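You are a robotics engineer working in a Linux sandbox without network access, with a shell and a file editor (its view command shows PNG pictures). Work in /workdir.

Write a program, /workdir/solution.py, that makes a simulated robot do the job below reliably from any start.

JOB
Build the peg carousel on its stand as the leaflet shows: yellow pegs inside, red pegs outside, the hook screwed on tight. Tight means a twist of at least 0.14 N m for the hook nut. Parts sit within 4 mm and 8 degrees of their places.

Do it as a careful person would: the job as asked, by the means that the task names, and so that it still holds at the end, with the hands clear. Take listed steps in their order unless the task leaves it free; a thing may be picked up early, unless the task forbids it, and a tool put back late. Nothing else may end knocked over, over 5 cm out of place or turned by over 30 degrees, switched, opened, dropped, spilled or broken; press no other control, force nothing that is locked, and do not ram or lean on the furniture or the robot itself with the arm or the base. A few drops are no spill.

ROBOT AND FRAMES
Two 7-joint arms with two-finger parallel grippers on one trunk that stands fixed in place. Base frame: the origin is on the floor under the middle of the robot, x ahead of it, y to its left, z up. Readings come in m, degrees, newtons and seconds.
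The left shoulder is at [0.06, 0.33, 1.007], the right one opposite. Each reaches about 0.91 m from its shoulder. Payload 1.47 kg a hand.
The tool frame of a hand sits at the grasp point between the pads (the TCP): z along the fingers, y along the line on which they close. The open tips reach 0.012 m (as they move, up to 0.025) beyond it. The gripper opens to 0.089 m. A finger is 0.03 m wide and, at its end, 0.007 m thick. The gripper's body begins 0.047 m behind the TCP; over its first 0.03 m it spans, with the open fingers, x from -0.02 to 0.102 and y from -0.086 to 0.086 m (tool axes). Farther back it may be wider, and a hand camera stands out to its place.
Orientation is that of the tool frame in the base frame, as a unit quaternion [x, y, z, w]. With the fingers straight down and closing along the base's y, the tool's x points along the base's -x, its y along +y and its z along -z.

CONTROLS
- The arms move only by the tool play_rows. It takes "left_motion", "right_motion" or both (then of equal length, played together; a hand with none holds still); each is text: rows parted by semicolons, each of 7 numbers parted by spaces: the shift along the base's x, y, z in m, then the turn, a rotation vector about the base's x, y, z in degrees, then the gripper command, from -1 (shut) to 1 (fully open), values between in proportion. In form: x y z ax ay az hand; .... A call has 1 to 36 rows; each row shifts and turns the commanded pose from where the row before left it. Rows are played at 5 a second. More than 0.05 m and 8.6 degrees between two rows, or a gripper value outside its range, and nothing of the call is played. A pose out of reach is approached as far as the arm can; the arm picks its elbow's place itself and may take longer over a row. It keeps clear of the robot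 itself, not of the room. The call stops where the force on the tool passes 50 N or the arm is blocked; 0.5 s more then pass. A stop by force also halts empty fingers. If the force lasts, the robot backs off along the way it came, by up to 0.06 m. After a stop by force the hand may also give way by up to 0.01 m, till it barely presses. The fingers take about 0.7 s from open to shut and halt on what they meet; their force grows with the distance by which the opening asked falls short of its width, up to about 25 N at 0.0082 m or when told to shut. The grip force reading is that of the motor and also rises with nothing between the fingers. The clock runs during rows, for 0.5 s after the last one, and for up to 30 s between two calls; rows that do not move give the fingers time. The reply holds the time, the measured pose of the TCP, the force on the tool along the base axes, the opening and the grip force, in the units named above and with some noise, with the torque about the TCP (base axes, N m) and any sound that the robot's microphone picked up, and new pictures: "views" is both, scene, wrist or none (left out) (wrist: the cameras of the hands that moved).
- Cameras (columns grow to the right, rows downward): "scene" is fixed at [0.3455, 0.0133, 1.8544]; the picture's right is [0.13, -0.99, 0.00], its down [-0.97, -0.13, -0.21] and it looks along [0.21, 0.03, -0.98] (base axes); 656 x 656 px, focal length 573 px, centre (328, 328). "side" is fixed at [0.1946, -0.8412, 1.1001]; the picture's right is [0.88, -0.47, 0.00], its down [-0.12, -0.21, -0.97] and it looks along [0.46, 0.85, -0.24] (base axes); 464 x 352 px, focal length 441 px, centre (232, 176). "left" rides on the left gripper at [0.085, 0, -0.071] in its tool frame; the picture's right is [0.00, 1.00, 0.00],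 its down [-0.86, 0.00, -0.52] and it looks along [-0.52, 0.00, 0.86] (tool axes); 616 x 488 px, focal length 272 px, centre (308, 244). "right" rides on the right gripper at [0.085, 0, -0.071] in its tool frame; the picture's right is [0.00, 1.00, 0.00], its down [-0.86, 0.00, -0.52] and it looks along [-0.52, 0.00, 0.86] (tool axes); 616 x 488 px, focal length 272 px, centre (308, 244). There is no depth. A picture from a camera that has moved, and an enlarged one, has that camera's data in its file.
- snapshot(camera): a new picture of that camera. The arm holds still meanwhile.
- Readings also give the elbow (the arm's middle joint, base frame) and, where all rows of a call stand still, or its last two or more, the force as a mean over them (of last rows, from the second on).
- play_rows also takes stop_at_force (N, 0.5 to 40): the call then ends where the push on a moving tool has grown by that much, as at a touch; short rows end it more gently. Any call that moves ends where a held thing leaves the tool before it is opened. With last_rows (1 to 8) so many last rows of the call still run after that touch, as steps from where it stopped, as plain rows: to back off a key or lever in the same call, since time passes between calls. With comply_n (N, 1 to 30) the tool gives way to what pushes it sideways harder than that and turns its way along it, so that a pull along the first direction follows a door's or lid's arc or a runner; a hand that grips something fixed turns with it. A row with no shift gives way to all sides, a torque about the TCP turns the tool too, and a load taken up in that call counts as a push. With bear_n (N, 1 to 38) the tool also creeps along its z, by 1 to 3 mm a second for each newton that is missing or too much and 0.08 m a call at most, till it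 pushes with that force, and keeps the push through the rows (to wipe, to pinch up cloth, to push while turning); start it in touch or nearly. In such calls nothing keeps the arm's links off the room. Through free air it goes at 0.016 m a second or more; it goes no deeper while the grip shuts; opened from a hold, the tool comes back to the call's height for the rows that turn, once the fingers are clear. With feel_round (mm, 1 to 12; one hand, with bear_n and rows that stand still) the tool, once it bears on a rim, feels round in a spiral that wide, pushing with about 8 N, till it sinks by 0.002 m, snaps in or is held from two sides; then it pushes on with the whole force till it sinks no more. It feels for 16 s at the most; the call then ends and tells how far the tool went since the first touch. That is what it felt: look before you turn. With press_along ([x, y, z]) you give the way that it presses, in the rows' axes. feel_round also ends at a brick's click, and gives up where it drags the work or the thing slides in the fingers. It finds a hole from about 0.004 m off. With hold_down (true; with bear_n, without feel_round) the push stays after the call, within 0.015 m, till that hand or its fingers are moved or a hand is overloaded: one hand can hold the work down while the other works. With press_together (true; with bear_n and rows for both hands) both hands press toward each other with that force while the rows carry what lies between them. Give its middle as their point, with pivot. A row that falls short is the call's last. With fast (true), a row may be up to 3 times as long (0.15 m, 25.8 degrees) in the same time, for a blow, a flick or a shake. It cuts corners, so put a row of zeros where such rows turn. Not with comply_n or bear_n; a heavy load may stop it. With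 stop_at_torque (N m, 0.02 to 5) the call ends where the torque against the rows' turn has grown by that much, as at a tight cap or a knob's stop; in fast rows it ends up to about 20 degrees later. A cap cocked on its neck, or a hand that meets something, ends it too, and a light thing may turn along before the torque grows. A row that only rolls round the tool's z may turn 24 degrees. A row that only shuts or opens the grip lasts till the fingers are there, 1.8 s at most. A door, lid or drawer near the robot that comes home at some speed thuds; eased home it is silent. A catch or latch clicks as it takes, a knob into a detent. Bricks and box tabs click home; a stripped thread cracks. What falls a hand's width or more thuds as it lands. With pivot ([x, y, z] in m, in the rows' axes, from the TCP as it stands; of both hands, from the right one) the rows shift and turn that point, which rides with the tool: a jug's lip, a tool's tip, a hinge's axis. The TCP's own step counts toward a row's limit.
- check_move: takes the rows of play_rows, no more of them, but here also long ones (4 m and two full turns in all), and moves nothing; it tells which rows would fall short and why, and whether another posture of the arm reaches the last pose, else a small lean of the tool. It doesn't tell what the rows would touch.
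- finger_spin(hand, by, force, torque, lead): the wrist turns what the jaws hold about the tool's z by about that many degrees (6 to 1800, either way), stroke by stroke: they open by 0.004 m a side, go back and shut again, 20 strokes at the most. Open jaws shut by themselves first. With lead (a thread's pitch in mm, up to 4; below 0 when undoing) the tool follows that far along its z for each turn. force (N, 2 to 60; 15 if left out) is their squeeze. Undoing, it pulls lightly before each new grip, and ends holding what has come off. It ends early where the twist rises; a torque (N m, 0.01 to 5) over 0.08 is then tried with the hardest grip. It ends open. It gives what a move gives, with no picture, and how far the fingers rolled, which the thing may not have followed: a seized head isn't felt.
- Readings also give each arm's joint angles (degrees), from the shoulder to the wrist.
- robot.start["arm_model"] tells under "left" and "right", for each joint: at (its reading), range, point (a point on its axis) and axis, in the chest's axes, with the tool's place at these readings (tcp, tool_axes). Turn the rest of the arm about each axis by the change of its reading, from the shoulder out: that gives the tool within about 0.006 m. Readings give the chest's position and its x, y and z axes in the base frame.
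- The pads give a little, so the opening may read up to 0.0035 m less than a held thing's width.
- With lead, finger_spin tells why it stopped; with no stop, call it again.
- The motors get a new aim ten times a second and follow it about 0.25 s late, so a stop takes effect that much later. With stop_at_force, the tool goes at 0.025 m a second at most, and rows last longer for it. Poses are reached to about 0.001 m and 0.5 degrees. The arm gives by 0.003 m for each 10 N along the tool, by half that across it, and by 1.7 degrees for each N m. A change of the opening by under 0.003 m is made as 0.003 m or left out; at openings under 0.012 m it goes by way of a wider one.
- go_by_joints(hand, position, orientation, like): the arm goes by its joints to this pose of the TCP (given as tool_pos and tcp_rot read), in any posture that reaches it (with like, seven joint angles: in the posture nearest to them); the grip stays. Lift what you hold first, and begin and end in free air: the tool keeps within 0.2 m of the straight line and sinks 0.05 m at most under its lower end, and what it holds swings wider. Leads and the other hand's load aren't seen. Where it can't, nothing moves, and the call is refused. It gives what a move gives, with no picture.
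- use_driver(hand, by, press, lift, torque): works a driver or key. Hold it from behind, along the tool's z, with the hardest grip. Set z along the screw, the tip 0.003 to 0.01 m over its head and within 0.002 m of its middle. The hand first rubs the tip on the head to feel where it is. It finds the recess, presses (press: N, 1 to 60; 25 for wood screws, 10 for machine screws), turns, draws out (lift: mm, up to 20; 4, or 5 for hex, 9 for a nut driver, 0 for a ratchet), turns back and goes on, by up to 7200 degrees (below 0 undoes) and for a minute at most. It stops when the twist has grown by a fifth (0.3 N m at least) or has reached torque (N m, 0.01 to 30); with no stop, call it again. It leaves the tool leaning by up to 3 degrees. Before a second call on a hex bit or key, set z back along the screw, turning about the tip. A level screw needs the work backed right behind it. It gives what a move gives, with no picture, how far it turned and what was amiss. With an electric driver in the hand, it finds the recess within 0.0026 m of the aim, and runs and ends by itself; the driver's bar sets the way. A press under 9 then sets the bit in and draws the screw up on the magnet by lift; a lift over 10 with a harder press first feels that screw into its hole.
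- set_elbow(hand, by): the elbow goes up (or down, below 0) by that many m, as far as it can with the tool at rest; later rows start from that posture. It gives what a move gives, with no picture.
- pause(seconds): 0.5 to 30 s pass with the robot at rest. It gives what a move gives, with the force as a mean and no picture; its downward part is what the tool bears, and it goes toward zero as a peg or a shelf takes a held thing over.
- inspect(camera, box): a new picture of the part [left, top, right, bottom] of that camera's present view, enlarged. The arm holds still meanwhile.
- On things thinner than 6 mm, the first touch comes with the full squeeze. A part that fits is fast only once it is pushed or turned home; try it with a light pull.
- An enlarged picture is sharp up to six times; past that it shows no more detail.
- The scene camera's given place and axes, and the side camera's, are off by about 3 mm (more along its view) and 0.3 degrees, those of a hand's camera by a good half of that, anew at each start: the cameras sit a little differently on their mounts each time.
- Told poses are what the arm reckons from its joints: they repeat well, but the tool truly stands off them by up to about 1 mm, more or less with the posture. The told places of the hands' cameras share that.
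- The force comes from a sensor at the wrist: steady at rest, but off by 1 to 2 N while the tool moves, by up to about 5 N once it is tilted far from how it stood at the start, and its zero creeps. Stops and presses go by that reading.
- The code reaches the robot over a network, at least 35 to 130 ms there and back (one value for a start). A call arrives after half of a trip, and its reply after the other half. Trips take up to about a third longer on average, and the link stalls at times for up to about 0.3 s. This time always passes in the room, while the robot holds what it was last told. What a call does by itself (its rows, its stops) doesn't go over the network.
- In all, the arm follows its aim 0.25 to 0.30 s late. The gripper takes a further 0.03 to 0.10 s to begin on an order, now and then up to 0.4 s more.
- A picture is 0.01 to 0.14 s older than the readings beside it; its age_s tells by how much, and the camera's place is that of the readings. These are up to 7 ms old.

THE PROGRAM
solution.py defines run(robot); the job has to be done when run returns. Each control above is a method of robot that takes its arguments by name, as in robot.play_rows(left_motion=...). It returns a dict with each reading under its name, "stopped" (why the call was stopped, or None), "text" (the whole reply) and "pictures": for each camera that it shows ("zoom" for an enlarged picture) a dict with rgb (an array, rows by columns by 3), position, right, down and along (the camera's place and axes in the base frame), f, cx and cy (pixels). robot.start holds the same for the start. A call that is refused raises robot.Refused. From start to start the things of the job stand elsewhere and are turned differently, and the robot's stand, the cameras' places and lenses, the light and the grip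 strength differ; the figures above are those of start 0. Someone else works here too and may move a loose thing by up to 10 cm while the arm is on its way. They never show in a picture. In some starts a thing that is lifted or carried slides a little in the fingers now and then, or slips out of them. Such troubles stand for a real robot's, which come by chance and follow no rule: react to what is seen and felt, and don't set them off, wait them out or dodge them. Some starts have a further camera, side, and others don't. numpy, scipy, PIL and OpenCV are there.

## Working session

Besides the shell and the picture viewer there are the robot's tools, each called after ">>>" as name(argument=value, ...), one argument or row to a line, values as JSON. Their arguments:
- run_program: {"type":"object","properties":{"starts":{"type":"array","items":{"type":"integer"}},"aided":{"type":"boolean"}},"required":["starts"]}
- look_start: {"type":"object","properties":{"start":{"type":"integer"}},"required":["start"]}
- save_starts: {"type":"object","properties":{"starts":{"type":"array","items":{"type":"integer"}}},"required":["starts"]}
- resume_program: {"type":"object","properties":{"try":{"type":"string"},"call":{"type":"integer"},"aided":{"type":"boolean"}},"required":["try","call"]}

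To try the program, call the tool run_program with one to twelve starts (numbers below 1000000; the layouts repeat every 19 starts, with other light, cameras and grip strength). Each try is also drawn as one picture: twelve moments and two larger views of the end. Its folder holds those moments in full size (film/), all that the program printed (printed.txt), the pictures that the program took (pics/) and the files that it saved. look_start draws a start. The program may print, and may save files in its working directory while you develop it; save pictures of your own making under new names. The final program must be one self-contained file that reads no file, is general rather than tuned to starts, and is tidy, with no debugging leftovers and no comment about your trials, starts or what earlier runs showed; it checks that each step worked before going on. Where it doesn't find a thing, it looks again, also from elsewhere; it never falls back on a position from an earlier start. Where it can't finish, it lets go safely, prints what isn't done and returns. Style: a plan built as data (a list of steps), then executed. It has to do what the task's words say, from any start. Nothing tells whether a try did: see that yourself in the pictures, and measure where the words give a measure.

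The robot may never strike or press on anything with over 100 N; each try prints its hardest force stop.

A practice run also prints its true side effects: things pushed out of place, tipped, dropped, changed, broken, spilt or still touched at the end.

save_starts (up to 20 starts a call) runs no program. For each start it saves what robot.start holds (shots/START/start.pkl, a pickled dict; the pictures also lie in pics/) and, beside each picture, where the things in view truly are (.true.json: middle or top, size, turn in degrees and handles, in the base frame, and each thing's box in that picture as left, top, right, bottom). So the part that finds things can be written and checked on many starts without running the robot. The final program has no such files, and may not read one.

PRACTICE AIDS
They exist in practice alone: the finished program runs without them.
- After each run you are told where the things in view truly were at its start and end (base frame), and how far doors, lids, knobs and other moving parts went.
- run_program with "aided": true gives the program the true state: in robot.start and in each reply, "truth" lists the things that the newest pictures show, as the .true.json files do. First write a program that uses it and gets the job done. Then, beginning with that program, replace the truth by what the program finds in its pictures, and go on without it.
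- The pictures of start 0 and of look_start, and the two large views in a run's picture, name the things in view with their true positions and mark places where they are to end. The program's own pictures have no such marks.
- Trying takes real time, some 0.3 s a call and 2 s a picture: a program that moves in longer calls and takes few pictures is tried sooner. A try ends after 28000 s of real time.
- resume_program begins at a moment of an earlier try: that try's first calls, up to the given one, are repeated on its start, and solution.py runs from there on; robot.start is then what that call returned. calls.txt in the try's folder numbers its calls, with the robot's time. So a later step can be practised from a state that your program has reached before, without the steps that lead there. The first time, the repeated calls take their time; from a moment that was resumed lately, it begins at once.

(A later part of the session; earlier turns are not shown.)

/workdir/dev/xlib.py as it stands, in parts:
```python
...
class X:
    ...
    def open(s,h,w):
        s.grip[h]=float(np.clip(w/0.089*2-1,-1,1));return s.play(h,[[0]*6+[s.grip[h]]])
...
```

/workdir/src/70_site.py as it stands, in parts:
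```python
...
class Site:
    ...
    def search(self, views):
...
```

```bash
cd /workdir && cat src/20_vision.py
```

```text
# ---------------------------------------------------------------- pictures

def ramp(value, low, high):
    return np.clip((value - low) / (high - low), 0, 1)


COLOURS = {
    "blue": lambda warm, cool, level: ramp(cool - warm, 0.2, 0.38),
    "red": lambda warm, cool, level: ramp(warm + 0.8 * cool, 0.18, 0.42),
    "yellow": lambda warm, cool, level: ramp(-cool - 1.3 * abs(warm), 0.12, 0.34) * ramp(level, -1.3, -0.9),
    "mat": lambda warm, cool, level: ramp(np.hypot(warm, cool), 0.17, 0.1),
    "white": lambda warm, cool, level: (ramp(warm + cool + 0.1 * np.maximum(level, 0), 0.04, 0.1) * ramp(level, -0.9, -0.6)
                                        * ramp(abs(warm - cool), 0.31, 0.21) * ramp(warm + cool, 0.3, 0.22)),
    "bench": lambda warm, cool, level: np.maximum(ramp(np.hypot(warm, cool) + np.maximum(warm + cool, 0), 0.14, 0.1),
                                                  ramp(warm - cool, 0.33, 0.39) * ramp(abs(warm + 0.8 * cool), 0.25, 0.15)),
    "glare": lambda warm, cool, level: ramp(level, 0.3, 0.5) * ramp(warm - cool, 0.3, 0.2),
    "light": lambda warm, cool, level: ramp(level + cool - np.percentile(level + cool, 97), -1.0, 0.0),
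    "black": lambda warm, cool, level: ramp(level, -0.3, -0.65),
}
TELLING = {"white": 0.8}  # the share of an outline that can show: shaded white takes on the mat's colour


def sample(image, pixels):
    """The image's values at pixel places given as a grid (..., ..., 2)."""
    places = (pixels - 0.5).astype(np.float32)
    return cv2.remap(image, places, None, cv2.INTER_LINEAR, borderMode=cv2.BORDER_REPLICATE).astype(np.float32)


@dataclass(eq=False)
class Mount:
    """How a camera truly sits relative to its told pose, how far a view may still be off, and the offset's prior."""
    offset: np.ndarray
    doubt: float
    prior: np.ndarray = None
    grey: np.ndarray = field(default_factory=lambda: np.float32([100, 96, 77]))


class View:
    """One picture with its camera; blockers are the robot's own bodies as (shape, pose)."""

    def __init__(self, picture, mount, blockers=()):
        self.mount, self.blockers = mount, blockers
        axes = np.column_stack([picture["right"], picture["down"], picture["along"]])
        self.told = pose(Rotation.from_matrix(axes).as_matrix(), picture["position"])
        self.f, self.centre = picture["f"], np.array([picture["cx"], picture["cy"]])
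        self.rgb = cv2.GaussianBlur(picture["rgb"].astype(np.uint8), (0, 0), 0.7)
        self.size = np.array(self.rgb.shape[1::-1])
        self.maps = {}

    @property
    def pose(self):
        return self.told @ self.mount.offset

    @property
    def eye(self):
        return self.pose[:3, 3]

    def project(self, points):
        local = within(self.pose, points)
        depth = np.maximum(local[..., 2], 1e-3)
        return self.centre + self.f * local[..., :2] / depth[..., None], depth

    def rays(self, pixels):
        flat = (pixels - self.centre) / self.f
        return np.concatenate([flat, np.ones_like(flat[..., :1])], -1) @ self.pose[:3, :3].T

    def at_height(self, pixels, z):
        rays = self.rays(pixels)
        return self.eye + rays * (z - self.eye[2]) / np.minimum(rays[..., 2:], -1e-6)

    def covers(self, middle, radius):
        """Whether a ball may reach into the picture."""
        pixel, depth = self.project(middle)
        return depth > 0.03 and (abs(pixel - self.size / 2) < self.size / 2 + radius * self.f / depth).all()

    def shows(self, points, others=(), border=3):
        """Which points lie in the picture, hidden neither by the robot nor by the other bodies."""
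        pixels, depth = self.project(points)
        seen = (depth > 0.03) & (pixels > border).all(1) & (pixels < self.size - border).all(1)
        if seen.any():
            eye, sights = self.eye, points[seen] - self.eye
            ray = sights.mean(0)
            spread = np.sqrt(dot(sights - ray, sights - ray).max())
            for shape, T in (*self.blockers, *others):
                middle = T[:3, :3] @ shape.middle + T[:3, 3] - eye
                aside = middle - ray * min(max(middle @ ray / (ray @ ray), 0), 1)
                if aside @ aside < (shape.radius + spread) ** 2:
                    seen[seen] = shape.first_hit(within(T, eye), within(T, points[seen])) > 0.997
        return seen

    def paint(self, mask, body, value, margin):
        """Fills the body's outline, widened by a margin in metres, into a mask."""
        shape, T = body
        for points in [shape.cloud] if shape is LEAFLET else [hull.points for hull in shape.hulls]:
            pixels, depth = self.project(carry(T, points))
            if depth.max() > 0.03:
                outline = cv2.convexHull(pixels[depth > 0.03].astype(np.int32))
                cv2.fillConvexPoly(mask, outline, value)
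                cv2.polylines(mask, [outline], True, value, 1 + int(2 * margin * self.f / max(depth.min(), 0.1)))

    def colour(self, name):
        """A map from 0 to 255 of how much each pixel has the named colour, judged against the mat's."""
        if name not in self.maps:
            red, green, blue = np.moveaxis(np.log(self.rgb / self.mount.grey + 0.075), -1, 0)
            self.maps[name] = (255 * COLOURS[name](red - green, blue - green, green)).astype(np.uint8)
        return self.maps[name]

    def balance(self, points):
        """Takes the mat's colour, as this view has it at these points, for the camera's grey."""
        seen = self.shows(points)
        if seen.sum() > 20:
            self.mount.grey, self.maps = np.median(sample(self.rgb, self.project(points[seen])[0][None])[0], axis=0), {}


# ---------------------------------------------------------------- fitting a shape to pictures

@dataclass
class Sighting:
    """A thing's pose as one view has it: information matrix and the share of its outline that matches."""
    view: View
    pose: np.ndarray
    information: np.ndarray = field(default_factory=lambda: np.zeros((6, 6)))
    matched: int = 0
    expected: int = 0


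def visible_edges(shape, T, view, others, stride):
    """The edge samples in sight: their points, outward picture normals and which are on the outline."""
    point, along, one, two = (a[::stride] for a in shape.edges)
    eye = within(T, view.eye)
    sight = eye - point
    sight /= np.linalg.norm(sight, axis=1, keepdims=True)
    facing = np.array([(one * sight).sum(1), (two * sight).sum(1)])
    rim = facing.prod(0) < 0
    keep = (rim | (facing.min(0) > 0.2) & ((one * two).sum(1) < 0.5)) & (abs((along * sight).sum(1)) < 0.97)
    point, along, one, two, sight, rim = (a[keep] for a in (point, along, one, two, sight, rim))
    out = np.cross(along, sight)
    out *= np.sign((out * (two + one * rim[:, None])).sum(1, keepdims=True) + 1e-9)
    out /= np.linalg.norm(out, axis=1, keepdims=True)
    beside = shape.first_hit(eye, point + 0.1 * MM * (one + two))
    outline = np.isinf(shape.first_hit(eye, point + 1.0 * MM * out)) & np.isinf(beside) & rim
    world = carry(T, point)
    keep = beside > 0.999
    keep[keep] = view.shows(world[keep], others)
    pixels = view.project(world[keep])[0]
    tangent = view.project(carry(T, point + MM * along)[keep])[0] - pixels
    normal = tangent[:, ::-1] * (1, -1) / np.linalg.norm(tangent, axis=1, keepdims=True)
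    normal *= np.sign(((view.project(carry(T, point + MM * out)[keep])[0] - pixels) * normal).sum(1, keepdims=True))
    return world[keep], normal, outline[keep]


def nearest_peak(strength, offsets, width, least):
    """Per row, the offset of the peak that is strongest once weighted toward zero; NaN for none."""
    middle = strength[:, 1:-1]
    peaks = (middle >= strength[:, :-2]) & (middle > strength[:, 2:]) & (middle > least)
    worth = np.where(peaks, middle * np.exp(-0.5 * (offsets[1:-1] / width) ** 2), -1)
    rows, best = np.arange(len(strength)), worth.argmax(1) + 1
    before, top, after = (strength[rows, best + k] for k in (-1, 0, 1))
    between = 0.5 * (before - after) / np.minimum(before - 2 * top + after, -1e-9)
    return np.where(peaks.any(1), offsets[best] + between * (offsets[1] - offsets[0]), np.nan)


def edge_offsets(view, colour, pixels, normal, reach):
    """Pixels from each sample to the picture's edge: where a colour ends or, with no colour, any edge."""
    offsets = np.linspace(-reach, reach, 2 * int(np.clip(1.5 * reach, 6, 24)) + 1)
    gap = max(1.0, offsets[1] - offsets[0]) * (1.2 if colour else 0.7)
    places = pixels[:, None] + offsets[:, None] * normal[:, None]
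    image = view.colour(colour) if colour else view.rgb
    step = sample(image, places - gap * normal[:, None]) - sample(image, places + gap * normal[:, None])
    if colour:
        return nearest_peak(step, offsets, 0.7 * reach, 64)
    return nearest_peak(np.linalg.norm(step, axis=2), offsets, 0.6 * reach, 7.0)


def measure(shape, colour, sighting, others, reach, stride=1):
    """Updates a sighting's information from the edges within reach (m); returns the pull on its pose.

    With no reach the final, fine search is made, which takes the creases too.
    """
    view, T = sighting.view, sighting.pose
    world, normal, outline = visible_edges(shape, T, view, others, stride)
    sighting.information, sighting.matched, sighting.expected = np.zeros((6, 6)), 0, 0
    if len(world) < 8:
        return np.zeros(6)
    pixels, depth = view.project(world)
    scale = view.f / np.median(depth)
    if colour == "light":
        outline[:] = True
    span = max(3.0, (reach or 0.6 * MM) * scale)
    offset = edge_offsets(view, colour if reach else None, pixels, normal, span)
    if reach:
        offset[~outline] = np.nan
    close = abs(offset) < max(1.2, 0.35 * MM * scale)
    if not reach and colour != "light":
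        close &= sample(view.colour(colour), (pixels - 0.7 * span * normal)[None])[0] > 100
    sighting.matched, sighting.expected = int((close & outline).sum()), int(outline.sum() * TELLING.get(colour, 1))
    found = np.isfinite(offset)
    if found.sum() < 8:
        return np.zeros(6)
    offset, world, normal, pixels, depth = (a[found] for a in (offset, world, normal, pixels, depth))
    pull = np.c_[normal * view.f, -((pixels - view.centre) * normal).sum(1)] / depth[:, None] @ view.pose[:3, :3].T
    slope = np.c_[pull, np.cross(world - T[:3, 3], pull)]
    noise = np.hypot(1.5, 0.3 * MM * scale)
    weight = stride / noise ** 2 / (1 + (offset / (0.3 * span)) ** 2) ** 2
    sighting.information = slope.T @ (slope * weight[:, None])
    return slope.T @ (weight * offset)


@dataclass(eq=False)
class Fit:
    pose: np.ndarray
    sightings: list

    @property
    def expected(self):
        return sum(s.expected for s in self.sightings)

    @property
    def score(self):
        """The share of the outline in sight that the pictures bear out."""
        return sum(s.matched for s in self.sightings) / (self.expected + 5)

    @property
    def merit(self):
        """For choosing among fits on the same views: matched outline less a share of the unmatched."""
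        return (self.score - 0.35) * self.expected


def fit(shape, colour, T, views, others=(), reaches=(4, 3, 2, 1, 0, 0, 0), prior=None, stride=1, doubt=None, guess=None):
    """Refines pose T on the views; each may be off by its mount's doubt and begin at its own guess. Reaches are in mm."""
    first, prior = T, stiffness(0.02, 30) if prior is None else prior
    middle = carry(T, shape.middle)
    sightings = [Sighting(view, guess(view) if guess else T) for view in views if view.covers(middle, shape.radius)]
    others = [(other, at) for other, at in others
              if np.linalg.norm(carry(at, other.middle) - middle) < other.radius + shape.radius + 0.1]
    for reach in reaches:
        damping = stiffness(0.01, 12)
        total, pull, ties = prior + damping, prior @ twist_between(T, first), []
        for s in sightings:
            own = measure(shape, colour, s, others, reach * MM, stride) + s.information @ twist_between(T, s.pose)
            slack = doubt or s.view.mount.doubt
            tie = stiffness(slack, 200 * slack)
            give = np.linalg.inv(s.information + tie)
            total = total + tie - tie @ give @ tie
            pull = pull + tie @ give @ own
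            ties.append((give @ own, give @ tie))
        step = np.linalg.solve(total, pull)
        for s, (own, follow) in zip(sightings, ties):
            s.pose = nudged(T, own + follow @ step)
        T = nudged(T, step)
    return Fit(T, sightings)


def calibrate(fits, marks):
    """Finds the cameras' mounts, and with them the things' poses, that make all the sightings agree best.

    Marks are points whose place is known, as (view, place, place where the view has it).
    """
    mounts = list(dict.fromkeys(s.view.mount for f in fits for s in f.sightings))
    size = 6 * (len(mounts) + len(fits))
    cell = {item: slice(6 * k, 6 * k + 6) for k, item in enumerate(mounts + fits)}
    total, pull = np.eye(size), np.zeros(size)
    for mount in mounts:
        total[cell[mount], cell[mount]] += mount.prior
        pull[cell[mount]] -= mount.prior @ twist_between(np.eye(4), mount.offset)
    for view, place, seen in marks:
        slope = -twist_map(view.pose, place)[:3] / (0.3 * MM)
        total[cell[view.mount], cell[view.mount]] += slope.T @ slope
        pull[cell[view.mount]] += slope.T @ (seen - place) / (0.3 * MM)
    for f in fits:
        for s in f.sightings:
            slope = np.zeros((6, size))
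            slope[:, cell[f]], slope[:, cell[s.view.mount]] = np.eye(6), -twist_map(s.view.pose, f.pose[:3, 3])
            tie = stiffness(0.5 * MM, 0.2)
            weight = tie - tie @ np.linalg.solve(s.information + tie, tie)
            total += slope.T @ weight @ slope
            pull += slope.T @ weight @ twist_between(f.pose, s.pose)
    step = np.linalg.solve(total, pull)
    for mount in mounts:
        mount.offset = mount.offset @ nudged(np.eye(4), step[cell[mount]])
    for f in fits:
        f.pose = nudged(f.pose, step[cell[f]])


def from_above(view, colour, middle, half, cell):
    """The colour map as seen from straight above, on the level of the middle, and the place of each cell."""
    xs, ys = (np.arange(-h, h, cell) + m for h, m in zip(half, middle))
    places = np.stack(np.broadcast_arrays(xs[:, None], ys, middle[2]), -1)
    return sample(view.colour(colour), view.project(places)[0]), places


def spot(covers, colour, view, middle, half, yaws, cell=2 * MM):
    """Searches the level of the middle for a flat pattern, given as a test of points; returns pose and likeness."""
    covers, extent = covers
    chart, places = from_above(view, colour, middle, np.add(half, extent), cell)
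    chart += 50 * (np.indices(chart.shape).sum(0) % 2)  # a fine chequer keeps blank stretches from matching
    steps = [np.arange(-round(e / cell), round(e / cell) + 1) * cell for e in extent]
    grid = np.stack(np.broadcast_arrays(steps[0][:, None], steps[1], 0), -1)
    best = (-1, None)
    for yaw in yaws:
        pattern = covers(grid.reshape(-1, 3) @ turn(yaw)).reshape(grid.shape[:2]).astype(np.float32)
        likeness = cv2.matchTemplate(chart, cv2.GaussianBlur(pattern, (0, 0), 0.7), cv2.TM_CCOEFF_NORMED)
        at = np.unravel_index(likeness.argmax(), likeness.shape)
        if likeness[at] > best[0]:
            best = likeness[at], pose(turn(yaw), places[at] - grid[0, 0])
    return best[1], best[0]
```

```bash
cd /workdir && tail -n +81 dev/hook.py; tail -n +62 dev/hook.py | head -22; grep -n "press\|TRUE" runs/036_start17/diag.txt | cut -c1-200 | tail -70
```

```text
    _wrap(Job,'hand_over',lambda s,*a:log('  pass'),lambda s,x,r,*a:save(s,'passed'))
    _wrap(Job,'measure_load',lambda s,h,v:h.grip,lambda s,x,r,h,v:(log('   in hand %.2f'%h.load.score,(twist_between(x,h.grip)*[1e3,1e3,1e3,57,57,57]).round(1)),shot('hand')))
    _wrap(Job,'line_up',lambda s,h,seat,twin,*a:seat.pose@twin,lambda s,x,r,h,*a:(log('   lined up %.2f'%_FITS[-1][1].score,tw(x,r),'left',tw(r,h.load.pose)),shot('line',2)))
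    _wrap(Job,'lower',lambda s,h,*a:h.reading('contact_force'),lambda s,x,r,h,*a:log('   lowered, left %.1f'%(r*1e3),(h.reading('contact_force')-x).round(1),h.reading('torque')))
    _wrap(Job,'set_in',None,lambda s,x,r,*a:save(s,'set in'))
    _wrap(Job,'put_away',lambda s,*a:log('put away'));_wrap(Job,'free',lambda s,*a:log('free'));_wrap(Job,'fill');_wrap(Job,'settle',None,lambda s,x,r,*a:AIDED and log('   TRUE',truth(s)));_wrap(Job,'hang',None,lambda s,x,r,*a:AIDED and log('   TRUE',r,truth(s)));_wrap(Job,'press',None,lambda s,x,r,*a:log('   pressed to %.1f'%(r*1e3)))
    for n in ('tighten','level','look_over'): _wrap(Job,n,lambda s,*a,n=n:log(n),lambda s,x,r,*a,n=n:save(s,n))
def truth(j):
    t=j.rig.call('snapshot',camera='scene').get('truth') or []
    if sum('arm' in x['name'] and x['centre'][2]>.8 for x in t)<3: return None
    hub=j.bench.hub[:3,3];P=np.array([x['centre'] for x in t if 'arm' in x['name'] and x['centre'][2]>.785])
    c=np.linalg.lstsq(np.c_[P[:,:2]-hub[:2],np.ones(len(P))],P[:,2],rcond=None)[0]
    out=[]
    for x in t:
        if 'peg' in x['name'] and x['centre'][2]>.79:
            p=np.array(x['centre']);out.append(round((p[2]+.0195-.016-np.r_[p[:2]-hub[:2],1]@c)*1e3,1))
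    return 'tilt %.1f z %.1f n%d'%(np.degrees(np.hypot(*c[:2])),(c[2]-.815)*1e3,len(P)),'gap',out
_run=run;_NAMES={f:n for c in (Site,Job) for n,f in vars(c).items() if callable(f)}
def run(robot):
    global REC,AIDED
    AIDED='truth' in robot.start
    _instrument();PLAN[:]=[(a,getattr(Job,_NAMES[f]),*b) for a,f,*b in PLAN];start,n=robot.start,0
    if _os.path.exists('/workdir/dev/resume.json'):
        d,n=_js.load(open('/workdir/dev/resume.json'));first=_pk.load(open('/workdir/runs/%s/log.pk'%d,'rb'))[3]
        start={**first,**{k:v for k,v in robot.start.items() if k!='pictures'}};c=_pk.load(open('/workdir/runs/%s/ck/%d.pk'%(d,n),'rb'));init=Job.__init__
        def again(s,r): init(s,r);restore(s,c)
        Job.__init__=again
    REC=_Rec(robot,start,n)
    try: _run(REC)
    except Exception: log(_tb.format_exc());raise
    finally: print('real %.0f s, cpu %.0f s, calls %d'%(_tm.time()-REC.t0,_tm.process_time(),REC.n))
        im=v.rgb[...,::-1].astype('u1').copy()
        for shape,f,others in items:
            for s in f.sightings:
                if s.view is v:
                    w,nn,o=visible_edges(shape,s.pose,v,others,1)
                    for p,k in zip(v.project(w)[0],o): cv2.circle(im,tuple(((p-.5)*16).astype(int)),12,(0,255,0) if k else (255,0,255),-1,cv2.LINE_AA,4)
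        cv2.putText(im,'%d %s '%(REC.n-1,tag)+' '.join('%.2f'%f.score for _,f,_ in items),(5,18),0,.6,(255,255,255),2)
        _NF[0]+=1;cv2.imwrite('fits/%04d_%s_%d.jpg'%(REC.n-1,tag,_NF[0]),im);break
def _refit(s,x,r,part,views,*a):
    if len(views)<3: log('   refit',part.kind.name,'%.2f'%part.score,_FITS[-1][1].expected,tw(x,_FITS[-1][1].pose));shot('refit')
def _instrument():
    _wrap(Job,'find_bench',None,lambda s,x,r:(log('bench',s.bench.hub[:3,3],ypr(s.bench.hub),(s.bench.mat-s.bench.hub)[:3,3]),save(s,'bench')))
    _wrap(Job,'survey',None,lambda s,x,r,*a:(log('survey',*[k.name+str(sorted(round(p.score*100) for p in s.loose if p.kind is k)) for k in KINDS]),save(s,'survey')))
    _wrap(Job,'look_around',lambda s,p:log('   look around',p.round(3)))
    _wrap(Job,'plan',lambda s,*a:_tm.time(),lambda s,x,r,*a:log('plan',r and (r.pick.station.target.kind.name,r.pick.station.pose[:3,3].round(3),ypr(r.pick.station.pose).round(),show(r.pick),'->',round(heading((r.place.station.pose-s.bench.hub)[:3,3])),show(r.place),[round(q.cost,1) for q in r.passes]),'%.1fs'%(_tm.time()-x)))
    _wrap(Job,'park',lambda s,p,*a:log('park',p.kind.name,p.pose[:3,3].round(3)),lambda s,x,r,*a:save(s,'parked %s'%r))
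    _wrap(Job,'refit',lambda s,p,*a:p.pose,_refit)
    _wrap(Job,'close_in',None,lambda s,x,r,h,*a:log('   seized %.1f'%(h.reading('opening')*1e3),h.reading('contact_force'),h.reading('grasp_force')))
    _wrap(Job,'pick');_wrap(Job,'recognise');_wrap(Job,'go');_wrap(Job,'set_down')
    _wrap(Job,'hand_over',lambda s,*a:log('  pass'),lambda s,x,r,*a:save(s,'passed'))
    _wrap(Job,'measure_load',lambda s,h,v:h.grip,lambda s,x,r,h,v:(log('   in hand %.2f'%h.load.score,(twist_between(x,h.grip)*[1e3,1e3,1e3,57,57,57]).round(1)),shot('hand')))
    _wrap(Job,'line_up',lambda s,h,seat,twin,*a:seat.pose@twin,lambda s,x,r,h,*a:(log('   lined up %.2f'%_FITS[-1][1].score,tw(x,r),'left',tw(r,h.load.pose)),shot('line',2)))
221:[417 807]    TRUE True ('tilt 0.0 z -0.0 n6', 'gap', [np.float64(-0.5), np.float64(-0.5)])
224:[423 823]    press 5.0 [(array([0.2, 0.7, 8.4]), np.float64(4.1)), (array([ 0.4, -0.1,  0.8]), np.float64(1.3))] 4.0
225:[424 824]    press -1.0 [(array([ 0.3,  0.1, -0.7]), np.float64(4.3)), (array([-0.3,  0.3, -0.6]), np.float64(1.5))] 4.2
226:[425 825]    press -3.0 [(array([ 0.9, -0.1, -2.7]), np.float64(5.2)), (array([-0.1,  0. , -1.2]), np.float64(1.4))] 5.1
227:[426 826]    press -5.0 [(array([ 0.3,  0.4, -2.9]), np.float64(7.0)), (array([ 0.4, -0.1, -1.8]), np.float64(2.9))] 6.9
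228:[427 830]    pressed to -2.4
229:[428 830]    TRUE ('tilt 0.0 z -0.0 n6', 'gap', [np.float64(-0.5), np.float64(-0.5)])
242:[446 863]    TRUE True ('tilt 0.0 z -0.0 n6', 'gap', [np.float64(19.5), np.float64(-0.5), np.float64(-0.5)])
245:[452 879]    press 5.0 [(array([ 0.5, -0.7,  7.1]), np.float64(3.0)), (array([-0.7,  0.5, -0.3]), np.float64(0.4))] 2.7
246:[453 880]    press -1.0 [(array([ 0.3, -0.2, -0.1]), np.float64(3.1)), (array([0.2, 0.3, 0. ]), np.float64(0.7))] 2.8
247:[454 881]    press -3.0 [(array([ 1.1, -0.2, -1.2]), np.float64(4.6)), (array([ 0.1, -0.4, -1.5]), np.float64(1.9))] 4.3
248:[455 882]    press -5.0 [(array([ 1. , -0.1, -2.4]), np.float64(7.1)), (array([ 0. , -0.5, -1.9]), np.float64(2.1))] 6.8
249:[456 886]    pressed to -2.1
250:[457 886]    TRUE ('tilt 0.0 z 0.0 n6', 'gap', [np.float64(-0.5), np.float64(-0.5), np.float64(-0.5)])
263:[476 915]    TRUE True ('tilt 0.0 z 0.0 n6', 'gap', [np.float64(-0.5), np.float64(-0.5), np.float64(-0.5), np.float64(19.5)])
266:[482 932]    press 5.0 [(array([0.5, 0.5, 6.3]), np.float64(1.7)), (array([-0. ,  0.1,  0.1]), np.float64(0.7))] 1.4
267:[483 934]    press -1.0 [(array([-0.4, -0.2, -0.6]), np.float64(3.1)), (array([ 0.1, -0.2, -0.2]), np.float64(1.0))] 2.8
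268:[484 934]    press -3.0 [(array([-0.2,  0.1, -1.7]), np.float64(4.9)), (array([ 0.2, -0.3, -1.3]), np.float64(2.0))] 4.6
269:[485 939]    pressed to -1.5
270:[486 939]    TRUE ('tilt 0.0 z -0.0 n6', 'gap', [np.float64(-0.5), np.float64(-0.5), np.float64(-0.5), np.float64(-0.5)])
299:[535 1032]    TRUE True ('tilt 0.0 z -0.0 n6', 'gap', [np.float64(-0.5), np.float64(-0.5), np.float64(-0.5), np.float64(-0.5), np.float64(18.5)])
302:[541 1048]    press 5.0 [(array([0.3, 0.4, 6.3]), np.float64(1.5)), (array([ 0.6, -0.2,  0.8]), np.float64(-0.3))] 1.1
303:[542 1049]    press -1.0 [(array([ 0.2, -0.2, -0.5]), np.float64(3.3)), (array([-0.1,  0.5,  0.1]), np.float64(0.5))] 2.9
304:[543 1050]    press -3.0 [(array([ 0. , -0.5, -1.4]), np.float64(5.1)), (array([-0.2,  0.5, -1.5]), np.float64(1.8))] 4.7
305:[544 1054]    pressed to -1.5
306:[545 1054]    TRUE ('tilt 0.0 z -0.0 n6', 'gap', [np.float64(-0.5), np.float64(-0.5), np.float64(-0.5), np.float64(-0.5), np.float64(-0.5)])
319:[564 1086]    TRUE True ('tilt 0.0 z -0.0 n6', 'gap', [np.float64(-0.5), np.float64(17.5), np.float64(-0.5), np.float64(-0.5), np.float64(-0.5), np.float64(-0.5)])
322:[570 1103]    press 5.0 [(array([ 0.6, -0.7,  8.4]), np.float64(3.2)), (array([ 0.2, -0.2,  1.1]), np.float64(1.2))] 2.8
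323:[571 1104]    press -1.0 [(array([ 0.1, -0.1, -1.1]), np.float64(3.6)), (array([-0.4,  0.8, -0.6]), np.float64(2.2))] 3.2
324:[572 1105]    press -3.0 [(array([-0.1,  0.1, -2.8]), np.float64(3.6)), (array([ 0.4, -0.1, -1.3]), np.float64(2.9))] 3.2
325:[573 1106]    press -5.0 [(array([ 0.3,  0.4, -4.3]), np.float64(4.4)), (array([-0.3, -0.3, -1.9]), np.float64(3.0))] 4.0
326:[574 1107]    press -7.0 [(array([ 0.8, -0. , -5.5]), np.float64(5.7)), (array([ 0.2, -0. , -2.6]), np.float64(5.5))] 5.3
327:[575 1108]    press -9.000000000000002 [(array([ 0.5, -0.7, -6.8]), np.float64(7.2)), (array([ 0.1, -0.1, -3.1]), np.float64(8.1))] 6.8
328:[576 1112]    pressed to -4.9
329:[577 1112]    TRUE ('tilt 0.3 z -0.2 n6', 'gap', [np.float64(0.0), np.float64(0.2), np.float64(-0.2), np.float64(-0.5), np.float64(-0.7), np.float64(-0.2)])
342:[594 1139]    TRUE True ('tilt 0.3 z -0.2 n6', 'gap', [np.float64(0.0), np.float64(0.2), np.float64(-0.2), np.float64(-0.5), np.float64(-0.7), np.float64(-0.2)])
345:[600 1156]    press 5.0 [(array([ 0.5, -0.1,  6.9]), np.float64(3.6)), (array([0.3, 0.2, 0. ]), np.float64(0.9))] 3.1
346:[601 1158]    press -1.0 [(array([ 0.3,  0.2, -1.6]), np.float64(3.9)), (array([ 0.3,  0.6, -0.1]), np.float64(1.1))] 3.4
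347:[602 1158]    press -3.0 [(array([ 0.1, -0.6, -3.2]), np.float64(3.6)), (array([-0.7, -0.7, -1. ]), np.float64(1.9))] 3.1
348:[603 1159]    press -5.0 [(array([-0.2,  0.1, -4.3]), np.float64(4.5)), (array([-0. , -0.7, -2. ]), np.float64(3.4))] 4.0
349:[604 1160]    press -7.0 [(array([-0.4,  0.6, -5.8]), np.float64(6.3)), (array([-0.1, -0.6, -2.5]), np.float64(4.4))] 5.8
350:[605 1165]    pressed to -4.1
351:[606 1165]    TRUE ('tilt 0.3 z -0.3 n6', 'gap', [np.float64(0.0), np.float64(0.1), np.float64(-0.3), np.float64(-0.0), np.float64(-0.3), np.float64(0.2)])
364:[623 1194]    TRUE True ('tilt 0.3 z -0.3 n6', 'gap', [np.float64(0.0), np.float64(0.1), np.float64(-0.3), np.float64(18.6), np.float64(-0.0), np.float64(-0.3), np.float64(0.2)])
367:[629 1209]    press 5.0 [(array([-0.1,  0.2,  5.3]), np.float64(-0.3)), (array([-0. , -0.4,  0.3]), np.float64(0.5))] -0.3
368:[630 1211]    press -1.0 [(array([ 0.2,  0.4, -0.3]), np.float64(1.7)), (array([-0.2,  0.1, -0.2]), np.float64(1.0))] 1.7
369:[631 1212]    press -3.0 [(array([ 0.6,  0.2, -2.3]), np.float64(2.3)), (array([-0.3,  0.3, -2.1]), np.float64(1.7))] 2.3
370:[632 1216]    pressed to -2.2
371:[633 1216]    TRUE ('tilt 0.3 z -0.3 n6', 'gap', [np.float64(0.0), np.float64(0.1), np.float64(-0.3), np.float64(-0.4), np.float64(-0.0), np.float64(-0.3), np.float64(0.2)])
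384:[651 1245]    TRUE True ('tilt 0.3 z -0.3 n6', 'gap', [np.float64(0.0), np.float64(0.1), np.float64(-0.3), np.float64(-0.4), np.float64(-0.0), np.float64(-0.3), np.float64(0.2), np.float64(18.3)])
387:[657 1260]    press 5.0 [(array([0.6, 0.2, 5.4]), np.float64(1.0)), (array([-0. , -0.3, -0.1]), np.float64(0.6))] 0.8
388:[658 1262]    press -1.0 [(array([ 0.2,  0.2, -0.2]), np.float64(2.5)), (array([ 0.2, -0.2, -0. ]), np.float64(1.5))] 2.3
389:[659 1262]    press -3.0 [(array([-0. , -0.1, -3.6]), np.float64(2.7)), (array([ 0.6, -0.4, -1.2]), np.float64(2.4))] 2.5
390:[660 1263]    press -5.0 [(array([ 0.1, -0.1, -3.9]), np.float64(3.5)), (array([ 0.1, -0.4, -1.7]), np.float64(3.6))] 3.3
391:[661 1264]    press -7.0 [(array([ 0.4,  0.2, -6. ]), np.float64(5.4)), (array([ 0.2, -0.2, -2. ]), np.float64(4.6))] 5.2
392:[662 1269]    pressed to -4.0
393:[663 1269]    TRUE ('tilt 0.3 z -0.7 n6', 'gap', [np.float64(0.3), np.float64(0.4), np.float64(0.5), np.float64(0.7), np.float64(-0.2), np.float64(0.0), np.float64(-0.0), np.float64(0.4)])
406:[681 1300]    TRUE True ('tilt 0.0 z -0.5 n6', 'gap', [np.float64(-0.0), np.float64(-0.0), np.float64(0.0), np.float64(0.0), np.float64(-0.0), np.float64(0.0), np.float64(18.0), np.float64(-0.0), 
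409:[687 1317]    press 5.0 [(array([-0.3, -0.2,  5.1]), np.float64(1.2)), (array([0.3, 0.3, 0.3]), np.float64(0.7))] 0.7
410:[688 1318]    press -1.0 [(array([ 0.1, -0.3,  0.8]), np.float64(4.2)), (array([-0.1, -1. ,  0. ]), np.float64(2.0))] 3.7
411:[689 1323]    pressed to 0.4
412:[690 1323]    TRUE ('tilt 0.3 z -0.8 n6', 'gap', [np.float64(0.2), np.float64(0.1), np.float64(0.5), np.float64(0.6), np.float64(0.2), np.float64(0.5), np.float64(4.6), np.float64(-0.0), np.float6
425:[708 1350]    TRUE True ('tilt 0.3 z -0.8 n6', 'gap', [np.float64(0.2), np.float64(0.1), np.float64(0.5), np.float64(0.6), np.float64(0.2), np.float64(16.8), np.float64(0.5), np.float64(4.6), np.f
428:[714 1364]    press 5.0 [(array([ 0.9, -0.2,  5.8]), np.float64(2.0)), (array([0.1, 0.2, 0.6]), np.float64(0.7))] 1.8
429:[715 1366]    press -1.0 [(array([-0.2, -0.6, -0.7]), np.float64(2.2)), (array([ 0. ,  0.1, -0.3]), np.float64(0.9))] 2.0
430:[716 1366]    press -3.0 [(array([-0.7,  0.8, -2.7]), np.float64(2.8)), (array([-0.2, -0.1, -1.5]), np.float64(1.7))] 2.6
431:[717 1367]    press -5.0 [(array([ 0.6,  0.4, -4.3]), np.float64(4.0)), (array([-0.2, -0.2, -2.4]), np.float64(2.8))] 3.8
432:[718 1368]    press -7.0 [(array([ 0.6, -0.3, -5.7]), np.float64(5.0)), (array([ 0. ,  0. , -2.7]), np.float64(2.8))] 4.8
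433:[719 1373]    pressed to -4.2
434:[720 1373]    TRUE ('tilt 0.0 z -1.0 n6', 'gap', [np.float64(0.5), np.float64(0.5), np.float64(0.5), np.float64(0.5), np.float64(0.5), np.float64(0.5), np.float64(0.5), np.float64(4.5), np.float64
```

```bash
cd /workdir && cat > dev/armstat.py <<'E'
import re,sys,glob
for d in sys.argv[1:]:
    cur=None
    for l in open(d+'/diag.txt'):
        m=re.search(r"^\[(\d+) .*plan \('arm'.*'([lr] \[.*?)', '->', (-?\d+), '([lr] \[.*?)', (\[.*?\])",l)
        if m: cur=[d[5:],m[1],m[3],m[4],'P' if m[5]!='[]' else '',[],0,[]]
        if cur:
            if 'inserted' in l: cur[5].append('/'.join(re.findall(r'-?\d+\.\d',l.split('inserted')[1])))
            if '   host' in l: cur[6]+=1;cur[7].append(l.split('] ')[2].split()[0])
            if 'SETBACK' in l: cur[5].append('SB:'+l.split(':',1)[1].strip()[:30])
            if 'set in' in l or 'SETBACK' in l: print(*cur[:5],cur[5],'exp',','.join(cur[7]));cur=None
E
python dev/armstat.py runs/036_* runs/034_* runs/033_* 2>&1 | cut -c1-190; sed -n 1,76p src/30_kinematics.py | grep -n "def sweep" -A14; cat src/12_bodies.py | head -30
```

```text
036_start1 185 30 l [12, 0, 6] ax1 f1 p0 op12 lean0 c1.4  ['0.5/-0.4/0.5'] exp 168
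036_start1 202 -90 l [12, 0, 6] ax1 f1 p0 op12 lean0 c1.3  ['0.8/0.2/0.3'] exp 147
036_start1 218 150 l [12, 0, 6] ax1 f1 p0 op12 lean0 c1.7  ['0.2/1.0/0.4'] exp 138
036_start1 234 -31 l [54, 0, 6] ax1 f-1 p15 op14 lean15 c4.3  ['0.2/1.7/1.5'] exp 30,67
036_start1 253 90 l [54, 0, 6] ax1 f1 p0 op14 lean0 c3.5  ['0.5/16.1/0.4', 'SB:the arm cannot be made out in '] exp 121
036_start1 288 -151 l [12, 0, 6] ax1 f1 p0 op12 lean0 c1.7  ['0.7/0.2/0.8'] exp 65
036_start16 87 30 l [12, 0, 6] ax1 f1 p0 op12 lean0 c1.0  ['1.1/0.1/0.5'] exp 173
036_start16 105 150 l [12, 0, 6] ax1 f1 p0 op12 lean0 c1.0  ['1.5/-0.7/0.8'] exp 151
036_start16 125 -90 l [12, 0, 6] ax1 f1 p0 op12 lean0 c1.2  ['1.7/22.1/0.5', '0.6/2.9/0.3'] exp 123,126,124
036_start16 158 -30 l [12, 0, 6] ax1 f-1 p0 op12 lean0 c2.3  ['11.2/14.3/26.5', '0.8/-0.1/0.6'] exp 26,95,26,101
036_start16 205 90 r [54, 0, 6] ax1 f1 p345 op14 lean15 c3.6  ['0.9/0.2/0.4'] exp 98
036_start16 228 -149 r [12, 0, 6] ax1 f1 p0 op12 lean0 c1.7 P ['1.4/2.0/0.9'] exp 97
036_start17 90 30 l [12, 0, 6] ax1 f1 p0 op12 lean0 c1.0  ['1.0/-0.0/0.5'] exp 166
036_start17 109 150 l [12, 0, 6] ax1 f1 p0 op12 lean0 c1.0  ['0.5/-0.9/0.5'] exp 153
036_start17 125 -91 l [12, 0, 6] ax1 f1 p0 op12 lean0 c1.2  ['0.5/-0.8/0.4'] exp 127
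036_start17 143 -31 l [54, 0, 6] ax1 f-1 p0 op14 lean0 c4.7  ['0.2/1.8/2.2'] exp 15,77
036_start17 162 -150 r [12, 0, 6] ax1 f1 p0 op12 lean0 c1.7 P ['0.7/-0.0/0.2'] exp 72
036_start17 190 90 r [12, 0, 6] ax1 f1 p345 op11 lean15 c2.6 P ['1.0/-0.0/0.2'] exp 50
036_start7 98 30 l [12, 0, 6] ax1 f1 p0 op12 lean0 c1.0  ['0.6/0.4/0.1'] exp 172
036_start7 115 150 l [12, 0, 6] ax1 f1 p0 op12 lean0 c1.0  ['0.4/-0.6/0.8'] exp 146
036_start7 131 -90 l [12, 0, 6] ax1 f1 p15 op13 lean15 c1.8  ['0.6/-0.1/0.5'] exp 144,143
036_start7 150 -30 l [54, 0, 6] ax1 f-1 p0 op14 lean0 c4.1  ['SB:the arm slipped out of the fin'] exp 
036_start7 195 -30 l [54, 0, 6] ax1 f-1 p0 op14 lean0 c4.2  ['0.0/18.2/2.8', '0.8/19.9/4.1', '0.9/-1.3/0.5', 'SB:the arm is not in its place'] exp 18,90,19,91,18,35,68,67,89,91,18
036_start7 440 -150 r [25, 0, 6] ax1 f1 p15 op10 lean15 c4.7  ['SB:the arm has turned too far in '] exp 144,153,162
036_start7 580 85 l [12, 0, 6] ax1 f1 p15 op11 lean15 c4.4  ['0.0/-0.4/0.8', 'SB:the arm is not in its place'] exp 141,152,159,167,141
036_start7 678 85 l [54, 0, 6] ax1 f-1 p345 op14 lean15 c5.1  ['0.2/-1.1/0.3', 'SB:the arm is not in its place'] exp 0,84,84,0
034_start1 88 30 l [12, 0, 6] ax1 f1 p0 op12 lean0 c1.5  [] exp 169
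034_start1 103 -90 l [12, 0, 6] ax1 f1 p0 op12 lean0 c1.4  [] exp 146
034_start1 117 150 l [12, 0, 6] ax1 f1 p0 op12 lean0 c1.0  [] exp 136
034_start1 131 -30 l [54, 0, 6] ax1 f-1 p15 op14 lean15 c3.5  [] exp 28,69
034_start1 147 90 l [54, 0, 6] ax1 f1 p0 op14 lean0 c2.6  [] exp 103
034_start3 73 30 l [12, 0, 6] ax1 f1 p0 op12 lean0 c1.0  ['SB:the arm slipped out of the fin'] exp 
034_start3 121 30 l [12, 0, 6] ax1 f1 p0 op12 lean0 c1.0  [] exp 169
034_start3 137 150 l [12, 0, 6] ax1 f1 p0 op12 lean0 c1.0  [] exp 149
034_start3 151 -90 l [12, 0, 6] ax1 f1 p0 op12 lean0 c1.0  ['SB:the fingers were stopped short'] exp 
034_start3 195 -90 l [12, 0, 6] ax1 f1 p0 op12 lean0 c1.0  [] exp 128,123
034_start3 211 -30 l [12, 0, 6] ax1 f-1 p0 op12 lean0 c1.7  ['SB:the arm is not in its place'] exp 25,95
034_start3 288 -30 l [12, 0, 6] ax1 f-1 p0 op12 lean0 c1.7  [] exp 23,109,22,97
034_start3 316 93 r [12, 0, 6] ax1 f1 p0 op12 lean0 c1.1 P [] exp 86
034_start3 367 -148 l [12, 0, 6] ax1 f1 p0 op12 lean0 c1.1  [] exp 59
034_start4 130 30 l [12, 0, 6] ax1 f1 p0 op12 lean0 c1.5  [] exp 168
034_start4 144 -90 l [12, 0, 6] ax1 f1 p0 op12 lean0 c1.4  [] exp 144
034_start4 159 149 l [12, 0, 6] ax1 f1 p15 op12 lean15 c1.5  [] exp 137,140,134
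034_start4 181 -30 l [54, 0, 6] ax1 f-1 p15 op14 lean15 c3.5  [] exp 25,58
034_start4 197 90 l [54, 0, 6] ax1 f-1 p0 op14 lean0 c3.3  [] exp 16,60
034_start4 214 -150 l [100, 0, 6] ax1 f1 p345 op14 lean15 c4.3  ['SB:the hub is not where it was'] exp 22,0,0,0
034_start4 317 -150 l [12, 0, 6] ax1 f1 p0 op12 lean0 c1.1  [] exp 49
034_start5 184 30 l [12, 0, 6] ax1 f1 p0 op12 lean0 c1.5  [] exp 175
034_start5 199 -90 l [12, 0, 6] ax1 f1 p0 op12 lean0 c1.4  [] exp 142,144
034_start5 225 150 l [12, 0, 6] ax1 f1 p15 op12 lean15 c1.5  [] exp 134
034_start5 239 -30 l [54, 0, 6] ax1 f-1 p15 op14 lean15 c3.5  ['SB:the arm is not in its place'] exp 28,62
034_start5 431 -150 r [54, 0, 6] ax1 f1 p0 op14 lean0 c2.6 P ['SB:the hub is not where it was'] exp 130,46,80,51
034_start5 629 -30 l [12, 0, 6] ax1 f-1 p15 op9 lean15 c3.9  [] exp 17,105
034_start5 647 92 l [12, 0, 6] ax1 f1 p15 op12 lean15 c1.2 P [] exp 111
034_start5 674 -148 r [12, 0, 6] ax1 f1 p30 op10 lean30 c2.6 P ['SB:the hub is not where it was'] exp 91,89,107,94
034_start5 841 -148 r [12, 0, 6] ax1 f1 p0 op11 lean0 c1.1 P ['SB:the hub is not where it was'] exp 63,105,129,131
034_start5 1011 -148 l [12, 0, 6] ax1 f1 p0 op11 lean0 c1.8  [] exp 59,67
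Traceback (most recent call last):
  File "/workdir/dev/armstat.py", line 4, in <module>
    for l in open(d+'/diag.txt'):
             ~~~~^^^^^^^^^^^^^^^
FileNotFoundError: [Errno 2] No such file or directory: 'runs/033_*/diag.txt'


def finger_tip(opening):
    """How far the fingertips reach beyond the TCP at this opening, both in mm."""
    return np.sqrt(57.7 ** 2 - (opening / 2 - 8) ** 2) - 32.7


@lru_cache(None)
def gripper_shape(opening, whole=True):
    """The gripper in its tool frame at an opening in whole mm; if not whole, only what its camera sees."""
    out = min(50, 86 - opening / 2)
    linkage = [(x, y, z) for x in (-8, 8) for y, z in ((4, -45), (17, -45), (30, -60), (out, -72), (out, -105), (4, -105))]
    finger = [box((-15, 15), (0, 7), (-38, 0)), box((-8, 8), (1, 13), (-45, -12)), box((-14, 14), (0, 17), (-51, -37)),
              np.array(linkage, float)]
    pieces = [(piece + (0, opening / 2, finger_tip(opening))) * (1, side, 1) for piece in finger for side in (1, -1)]
    pieces.append(np.vstack([box((-20, 29), (-50, 50), [-45]), box((-37, 37), (-50, 50), [-150])]))
    if whole:
        pieces += [box((-57, -30), (-18, 18), (-124, -79)), box((72, 112), (-22, 22), (-104, -60)),
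                   np.vstack([box((75, 95), (-12, 12), [-85]), box([30], (-12, 12), (-135, -105))]),
                   lathe([(44, -150), (56, -290)], 8)]
    return Shape(pieces, 4.0)


def pads_shape():
    """The ends of the wide open fingers, as the hand's camera sees them."""
    shape = Shape([box((-14, 16), (44.45 * side, 51 * side), (-26, 10)) for side in (1, -1)], 1.0)
    shape.edges = tuple(column[shape.edges[0][:, 2] > -0.01] for column in shape.edges)
    return shape
```

```bash
cd /workdir && for d in runs/036_start17 runs/036_start1 runs/036_start16; do echo $d; grep "check\|TRUE True\|pressed" $d/diag.txt | sed 's/np.float64//g; s/[()]//g' | awk '/check/{print} /TRUE/{n=split($0,a,"gap"); s=a[2]; gsub(/[][,\x27]/," ",s); k=split(s,b," "); m=-9; for(i=1;i<=k;i++) if(b[i]+0>m) m=b[i]+0; printf "T%s ", m}' | sed 's/  */ /g; s/beside/b/; s/proud/p/; s/askew/a/; s/check//' | cut -c1-80 | grep -v " arm " ; done; grep -n "def sweep" -A12 src/*.py | cut -c1-170; grep -n "^HUB\|^PEG\|^ARM\|^STAR" -A2 src/*.py | cut -c1-220
```

```text
runs/036_start17
[286 514]  hook [1.12] 117 b 0.8 p 8.8 a 0.6
[338 656]  hook [1.18] 102 b 1.3 p 1.3 a 0.4
T24 [360 697]  yellow peg [0.92] 54 b 1.5 p 7.5 a 3.8
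T18.5 [393 755]  yellow peg [0.92] 56 b 0.4 p 17.1 a 1.1
T-0.5 [420 810]  yellow peg [0.8] 56 b 0.1 p 16.8 a 0.9
T19.5 [449 866]  yellow peg [0.9] 77 b 0.4 p 15.2 a 0.9
T19.5 [479 919]  yellow peg [0.49, 0.83] 65 b 0.0 p 7.8 a 1.0
T18.5 [538 1036]  yellow peg [0.47, 0.85] 66 b 0.1 p 6.7 a 1.2
T17.5 [567 1089]  red peg [0.92] 56 b 0.5 p 16.1 a 0.6
T0.2 [597 1143]  red peg [0.92] 58 b 0.4 p 13.7 a 2.7
T18.6 [626 1197]  red peg [0.9] 44 b 0.4 p 3.4 a 1.0
T18.3 [654 1248]  red peg [0.87] 50 b 0.1 p 8.0 a 1.3
T18 [684 1304]  red peg [0.58, 0.94] 81 b 0.0 p 5.8 a 3.3
T16.8 [711 1353]  red peg [0.86] 83 b 0.4 p 14.0 a 0.9
runs/036_start1
[461 740]  hook [1.18] 103 b 1.2 p 7.5 a 0.7
[518 888]  hook [1.17] 106 b 1.5 p 0.4 a 0.5
T28.9 [551 936]  yellow peg [0.61, 0.57, 0.59] 44 b 0.4 p 7.0 a 1.3
T21.5 [581 993]  yellow peg [0.74, 0.77] 56 b 0.1 p 12.4 a 0.4
T22.5 [609 1042]  yellow peg [0.59, 0.91] 50 b 0.5 p 1.6 a 1.0
T19.5 [817 1355]  yellow peg [0.76] 50 b 0.8 p 10.4 a 2.2
T-0.5 [848 1409]  yellow peg [0.76] 84 b 0.2 p 16.3 a 0.6
T19.5 [879 1461]  yellow peg [0.43, 0.6, 0.62] 72 b 0.2 p 6.6 a 1.8
T18.5 [1072 1762]  red peg [0.92] 98 b 0.5 p 10.5 a 2.1
T0.2 [1103 1818]  red peg [0.22, 0.81] 58 b 0.2 p 0.8 a 2.3
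T19.8 [1132 1877]  red peg [0.87] 98 b 0.7 p 15.6 a 0.7
T18.7 [1163 1932]  red peg [0.26, 0.83] 98 b 0.2 p 0.9 a 2.0
T19.5 [1191 1988]  red peg [0.5, 0.91] 86 b 0.2 p 1.7 a 2.7
T19.5 [1219 2041]  red peg [0.72, 0.77] 64 b 0.1 p 6.3 a 2.2
runs/036_start16
[340 656]  hook [0.12, 0.15, 0.12] 107 b 0.2 p 13.2 a 1.4
[343 665]  hook [0.21, 0.26, 0.21] 120 b 0.4 p 12.3 a 2.3
[345 668]  hook [0.12, 0.1, 0.14] 118 b 0.3 p -1.1 a 2.4
[349 680]  hook [0.65, 0.63, 0.19] 148 b 1.9 p 10.7 a 1.2
[398 821]  hook [0.76] 100 b 2.0 p -0.4 a 1.4
T19.5 [419 858]  yellow peg [0.66, 0.74, 0.69] 56 b 0.1 p 6.6 a 2.6
T-0.5 [449 917]  yellow peg [0.9] 57 b 0.1 p 8.4 a 1.6
T20.5 [477 974]  yellow peg [0.84] 56 b 0.2 p 14.5 a 0.9
T20.5 [506 1029]  yellow peg [0.78] 76 b 0.1 p 8.0 a 1.3
T19.5 [533 1081]  yellow peg [0.72, 0.7, 0.29] 83 b 0.3 p 14.1 a 1.0
T20.5 [570 1155]  yellow peg [0.92] 56 b 0.2 p 15.6 a 0.8
T18.5 [598 1210]  red peg [0.92] 56 b 0.3 p 13.9 a 0.9
T18.5 [629 1271]  red peg [0.84] 62 b 0.2 p 11.7 a 1.4
T-0.5 [660 1329]  red peg [0.72, 0.92] 56 b 0.1 p 6.9 a 2.3
T18.5 [687 1382]  red peg [0.89] 58 b 0.3 p 11.6 a 1.7
T19.5 [717 1438]  red peg [0.59, 0.89] 82 b 0.1 p 5.2 a 0.5
T19.5 [746 1492]  red peg [0.92] 87 b 0.2 p 14.2 a 0.6
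[763 1538]  hook [0.36, 0.47, 0.2] 148 b 2.4 p 6.0 a 1.6
[775 1564]  hook [0.18, 0.16, 0.12] 108 b 0.8 p 6.2 a 1.4
[778 1574]  hook [0.43, 0.25, 0.24] 146 b 2.2 p 6.6 a 2.3
[796 1615]  hook [0.19, 0.51, 0.16] 107 b 1.0 p 1.8 a 1.4
[804 1626]  hook [0.34, 0.25, 0.19] 98 b 0.8 p 0.7 a 1.9
[808 1637]  hook [0.22, 0.39, 0.18] 147 b 2.1 p 6.9 a 1.5
[810 1640]  hook [0.32, 0.26, 0.07] 104 b 1.0 p -2.4 a 2.9
[814 1652]  hook [0.66, 0.65, 0.28] 119 b 2.0 p 3.4 a 0.4
[822 1671]  hook [0.24, 0.34, 0.23] 148 b 2.3 p 6.7 a 0.8
[824 1674]  hook [0.49, 0.31, 0.09] 105 b 1.7 p -2.1 a 2.1
src/40_clutter.py:38:def sweep(A, B, turns=0, step=0.02, degrees=4.0):
src/40_clutter.py-39-    """Tool poses on the straight way from A to B, rolling by so many extra turns about the tool's z."""
src/40_clutter.py-40-    across = np.cross(A[:3, 2], B[:3, 2])
src/40_clutter.py-41-    swing = units(across) * np.arctan2(np.linalg.norm(across), A[:3, 2] @ B[:3, 2])
src/40_clutter.py-42-    rest = (spin(swing) @ A[:3, :3]).T @ B[:3, :3]
src/40_clutter.py-43-    roll = heading(rest[:, 0]) + 360 * turns
src/40_clutter.py-44-    shift = B[:3, 3] - A[:3, 3]
src/40_clutter.py-45-    count = 1 + int(max(np.linalg.norm(shift) / step, np.hypot(roll, np.degrees(np.linalg.norm(swing))) / degrees))
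src/40_clutter.py-46-    return [pose(spin(swing * s) @ A[:3, :3] @ turn(roll * s), A[:3, 3] + shift * s) for s in np.arange(1, count + 1) / count]
src/40_clutter.py-47-
src/40_clutter.py-48-
src/40_clutter.py-49-def eased(path):
src/40_clutter.py-50-    """Rows along a finely sampled path: two samples a row, but slower at both ends."""
src/12_bodies.py:44:ARM, PEG, HOOK, HUB, RACKS, PADS = arm_shape(), peg_shape(), hook_shape(), hub_shape(), racks_shape(), pads_shape()
src/12_bodies.py:45:HUB_FACE = hub_face, (0.045, 0.045)
src/12_bodies.py-46-BARE_MAT = lambda points: (MAT.distance(points - UP * MM) < 0) & (RACKS.distance(points + UP * MM) > 0), (0.19, 0.47)
src/12_bodies.py-47-SLOTS = [pose(turn(a), turn(a)[:, 0] * 0.022) for a in range(0, 360, 60)]
src/12_bodies.py:48:STAR = Shape([carry(slot, hull.points) / MM for slot in SLOTS for hull in ARM.hulls], 3.0)
src/12_bodies.py-49-MAT_HALF, MAT_THICK, HUB_HEIGHT = np.array([0.165, 0.440]), 0.009, 0.069
src/12_bodies.py-50-MAT = Shape([box((-165, 165), (-440, 440), (-9, 0))], 3.0)
--
src/62_kinds.py:107:ARM_BITES = (((12, 0, 6), Y, 12, 0.0), ((25, 0, 6), Y, 12, 0.1), ((54, 0, 6), Y, 19, 0.4), ((100, 0, 6), Y, 19, 0.8),
src/62_kinds.py-108-             ((25, 0, 6), Z, 12, 0.3), ((54, 0, 6), Z, 12, 0.3), ((77, 0, 6), Z, 12, 0.3), ((100, 0, 6), Z, 12, 0.6),
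src/62_kinds.py-109-             ((0, 0, -9), X, 12, 1.0), ((0, 2, -12), X, 12, 1.0), ((0, -2, -12), X, 12, 1.0))
src/62_kinds.py:110:PEG_BITES = (((0, 0, 5.5), Y, 16, 0.0), ((0, 0, 5.5), X, 20, 0.2), ((0, 0, -20), Y, 9, 0.3), ((0, 0, -36), Y, 9, 0.3),
src/62_kinds.py-111-             ((0, 0, -42), X, 10, 0.3), ((0, 0, -19.5), Z, 61, 0.5))
src/62_kinds.py-112-HOOK_BITES = (((0, 0, 57), Y, 8, 0.0),
--
src/62_kinds.py:118:HUBS = Kind("hub", HUB, "light")
src/62_kinds.py:119:ARMS = Kind("arm", ARM, "blue", 6, ARM_BITES, ROLLS, 0.020, 0.003)
src/62_kinds.py-120-HOOKS = Kind("hook", HOOK, "white", 1, HOOK_BITES, EIGHTHS[1:], 0.011, 0.003, EIGHTHS)
src/62_kinds.py-121-YELLOW_PEGS = Kind("yellow peg", PEG, "yellow", 6, PEG_BITES, EIGHTHS[1:4], 0.050, 0.018, HALF_TURNS, (0, 0, 0.011))
```

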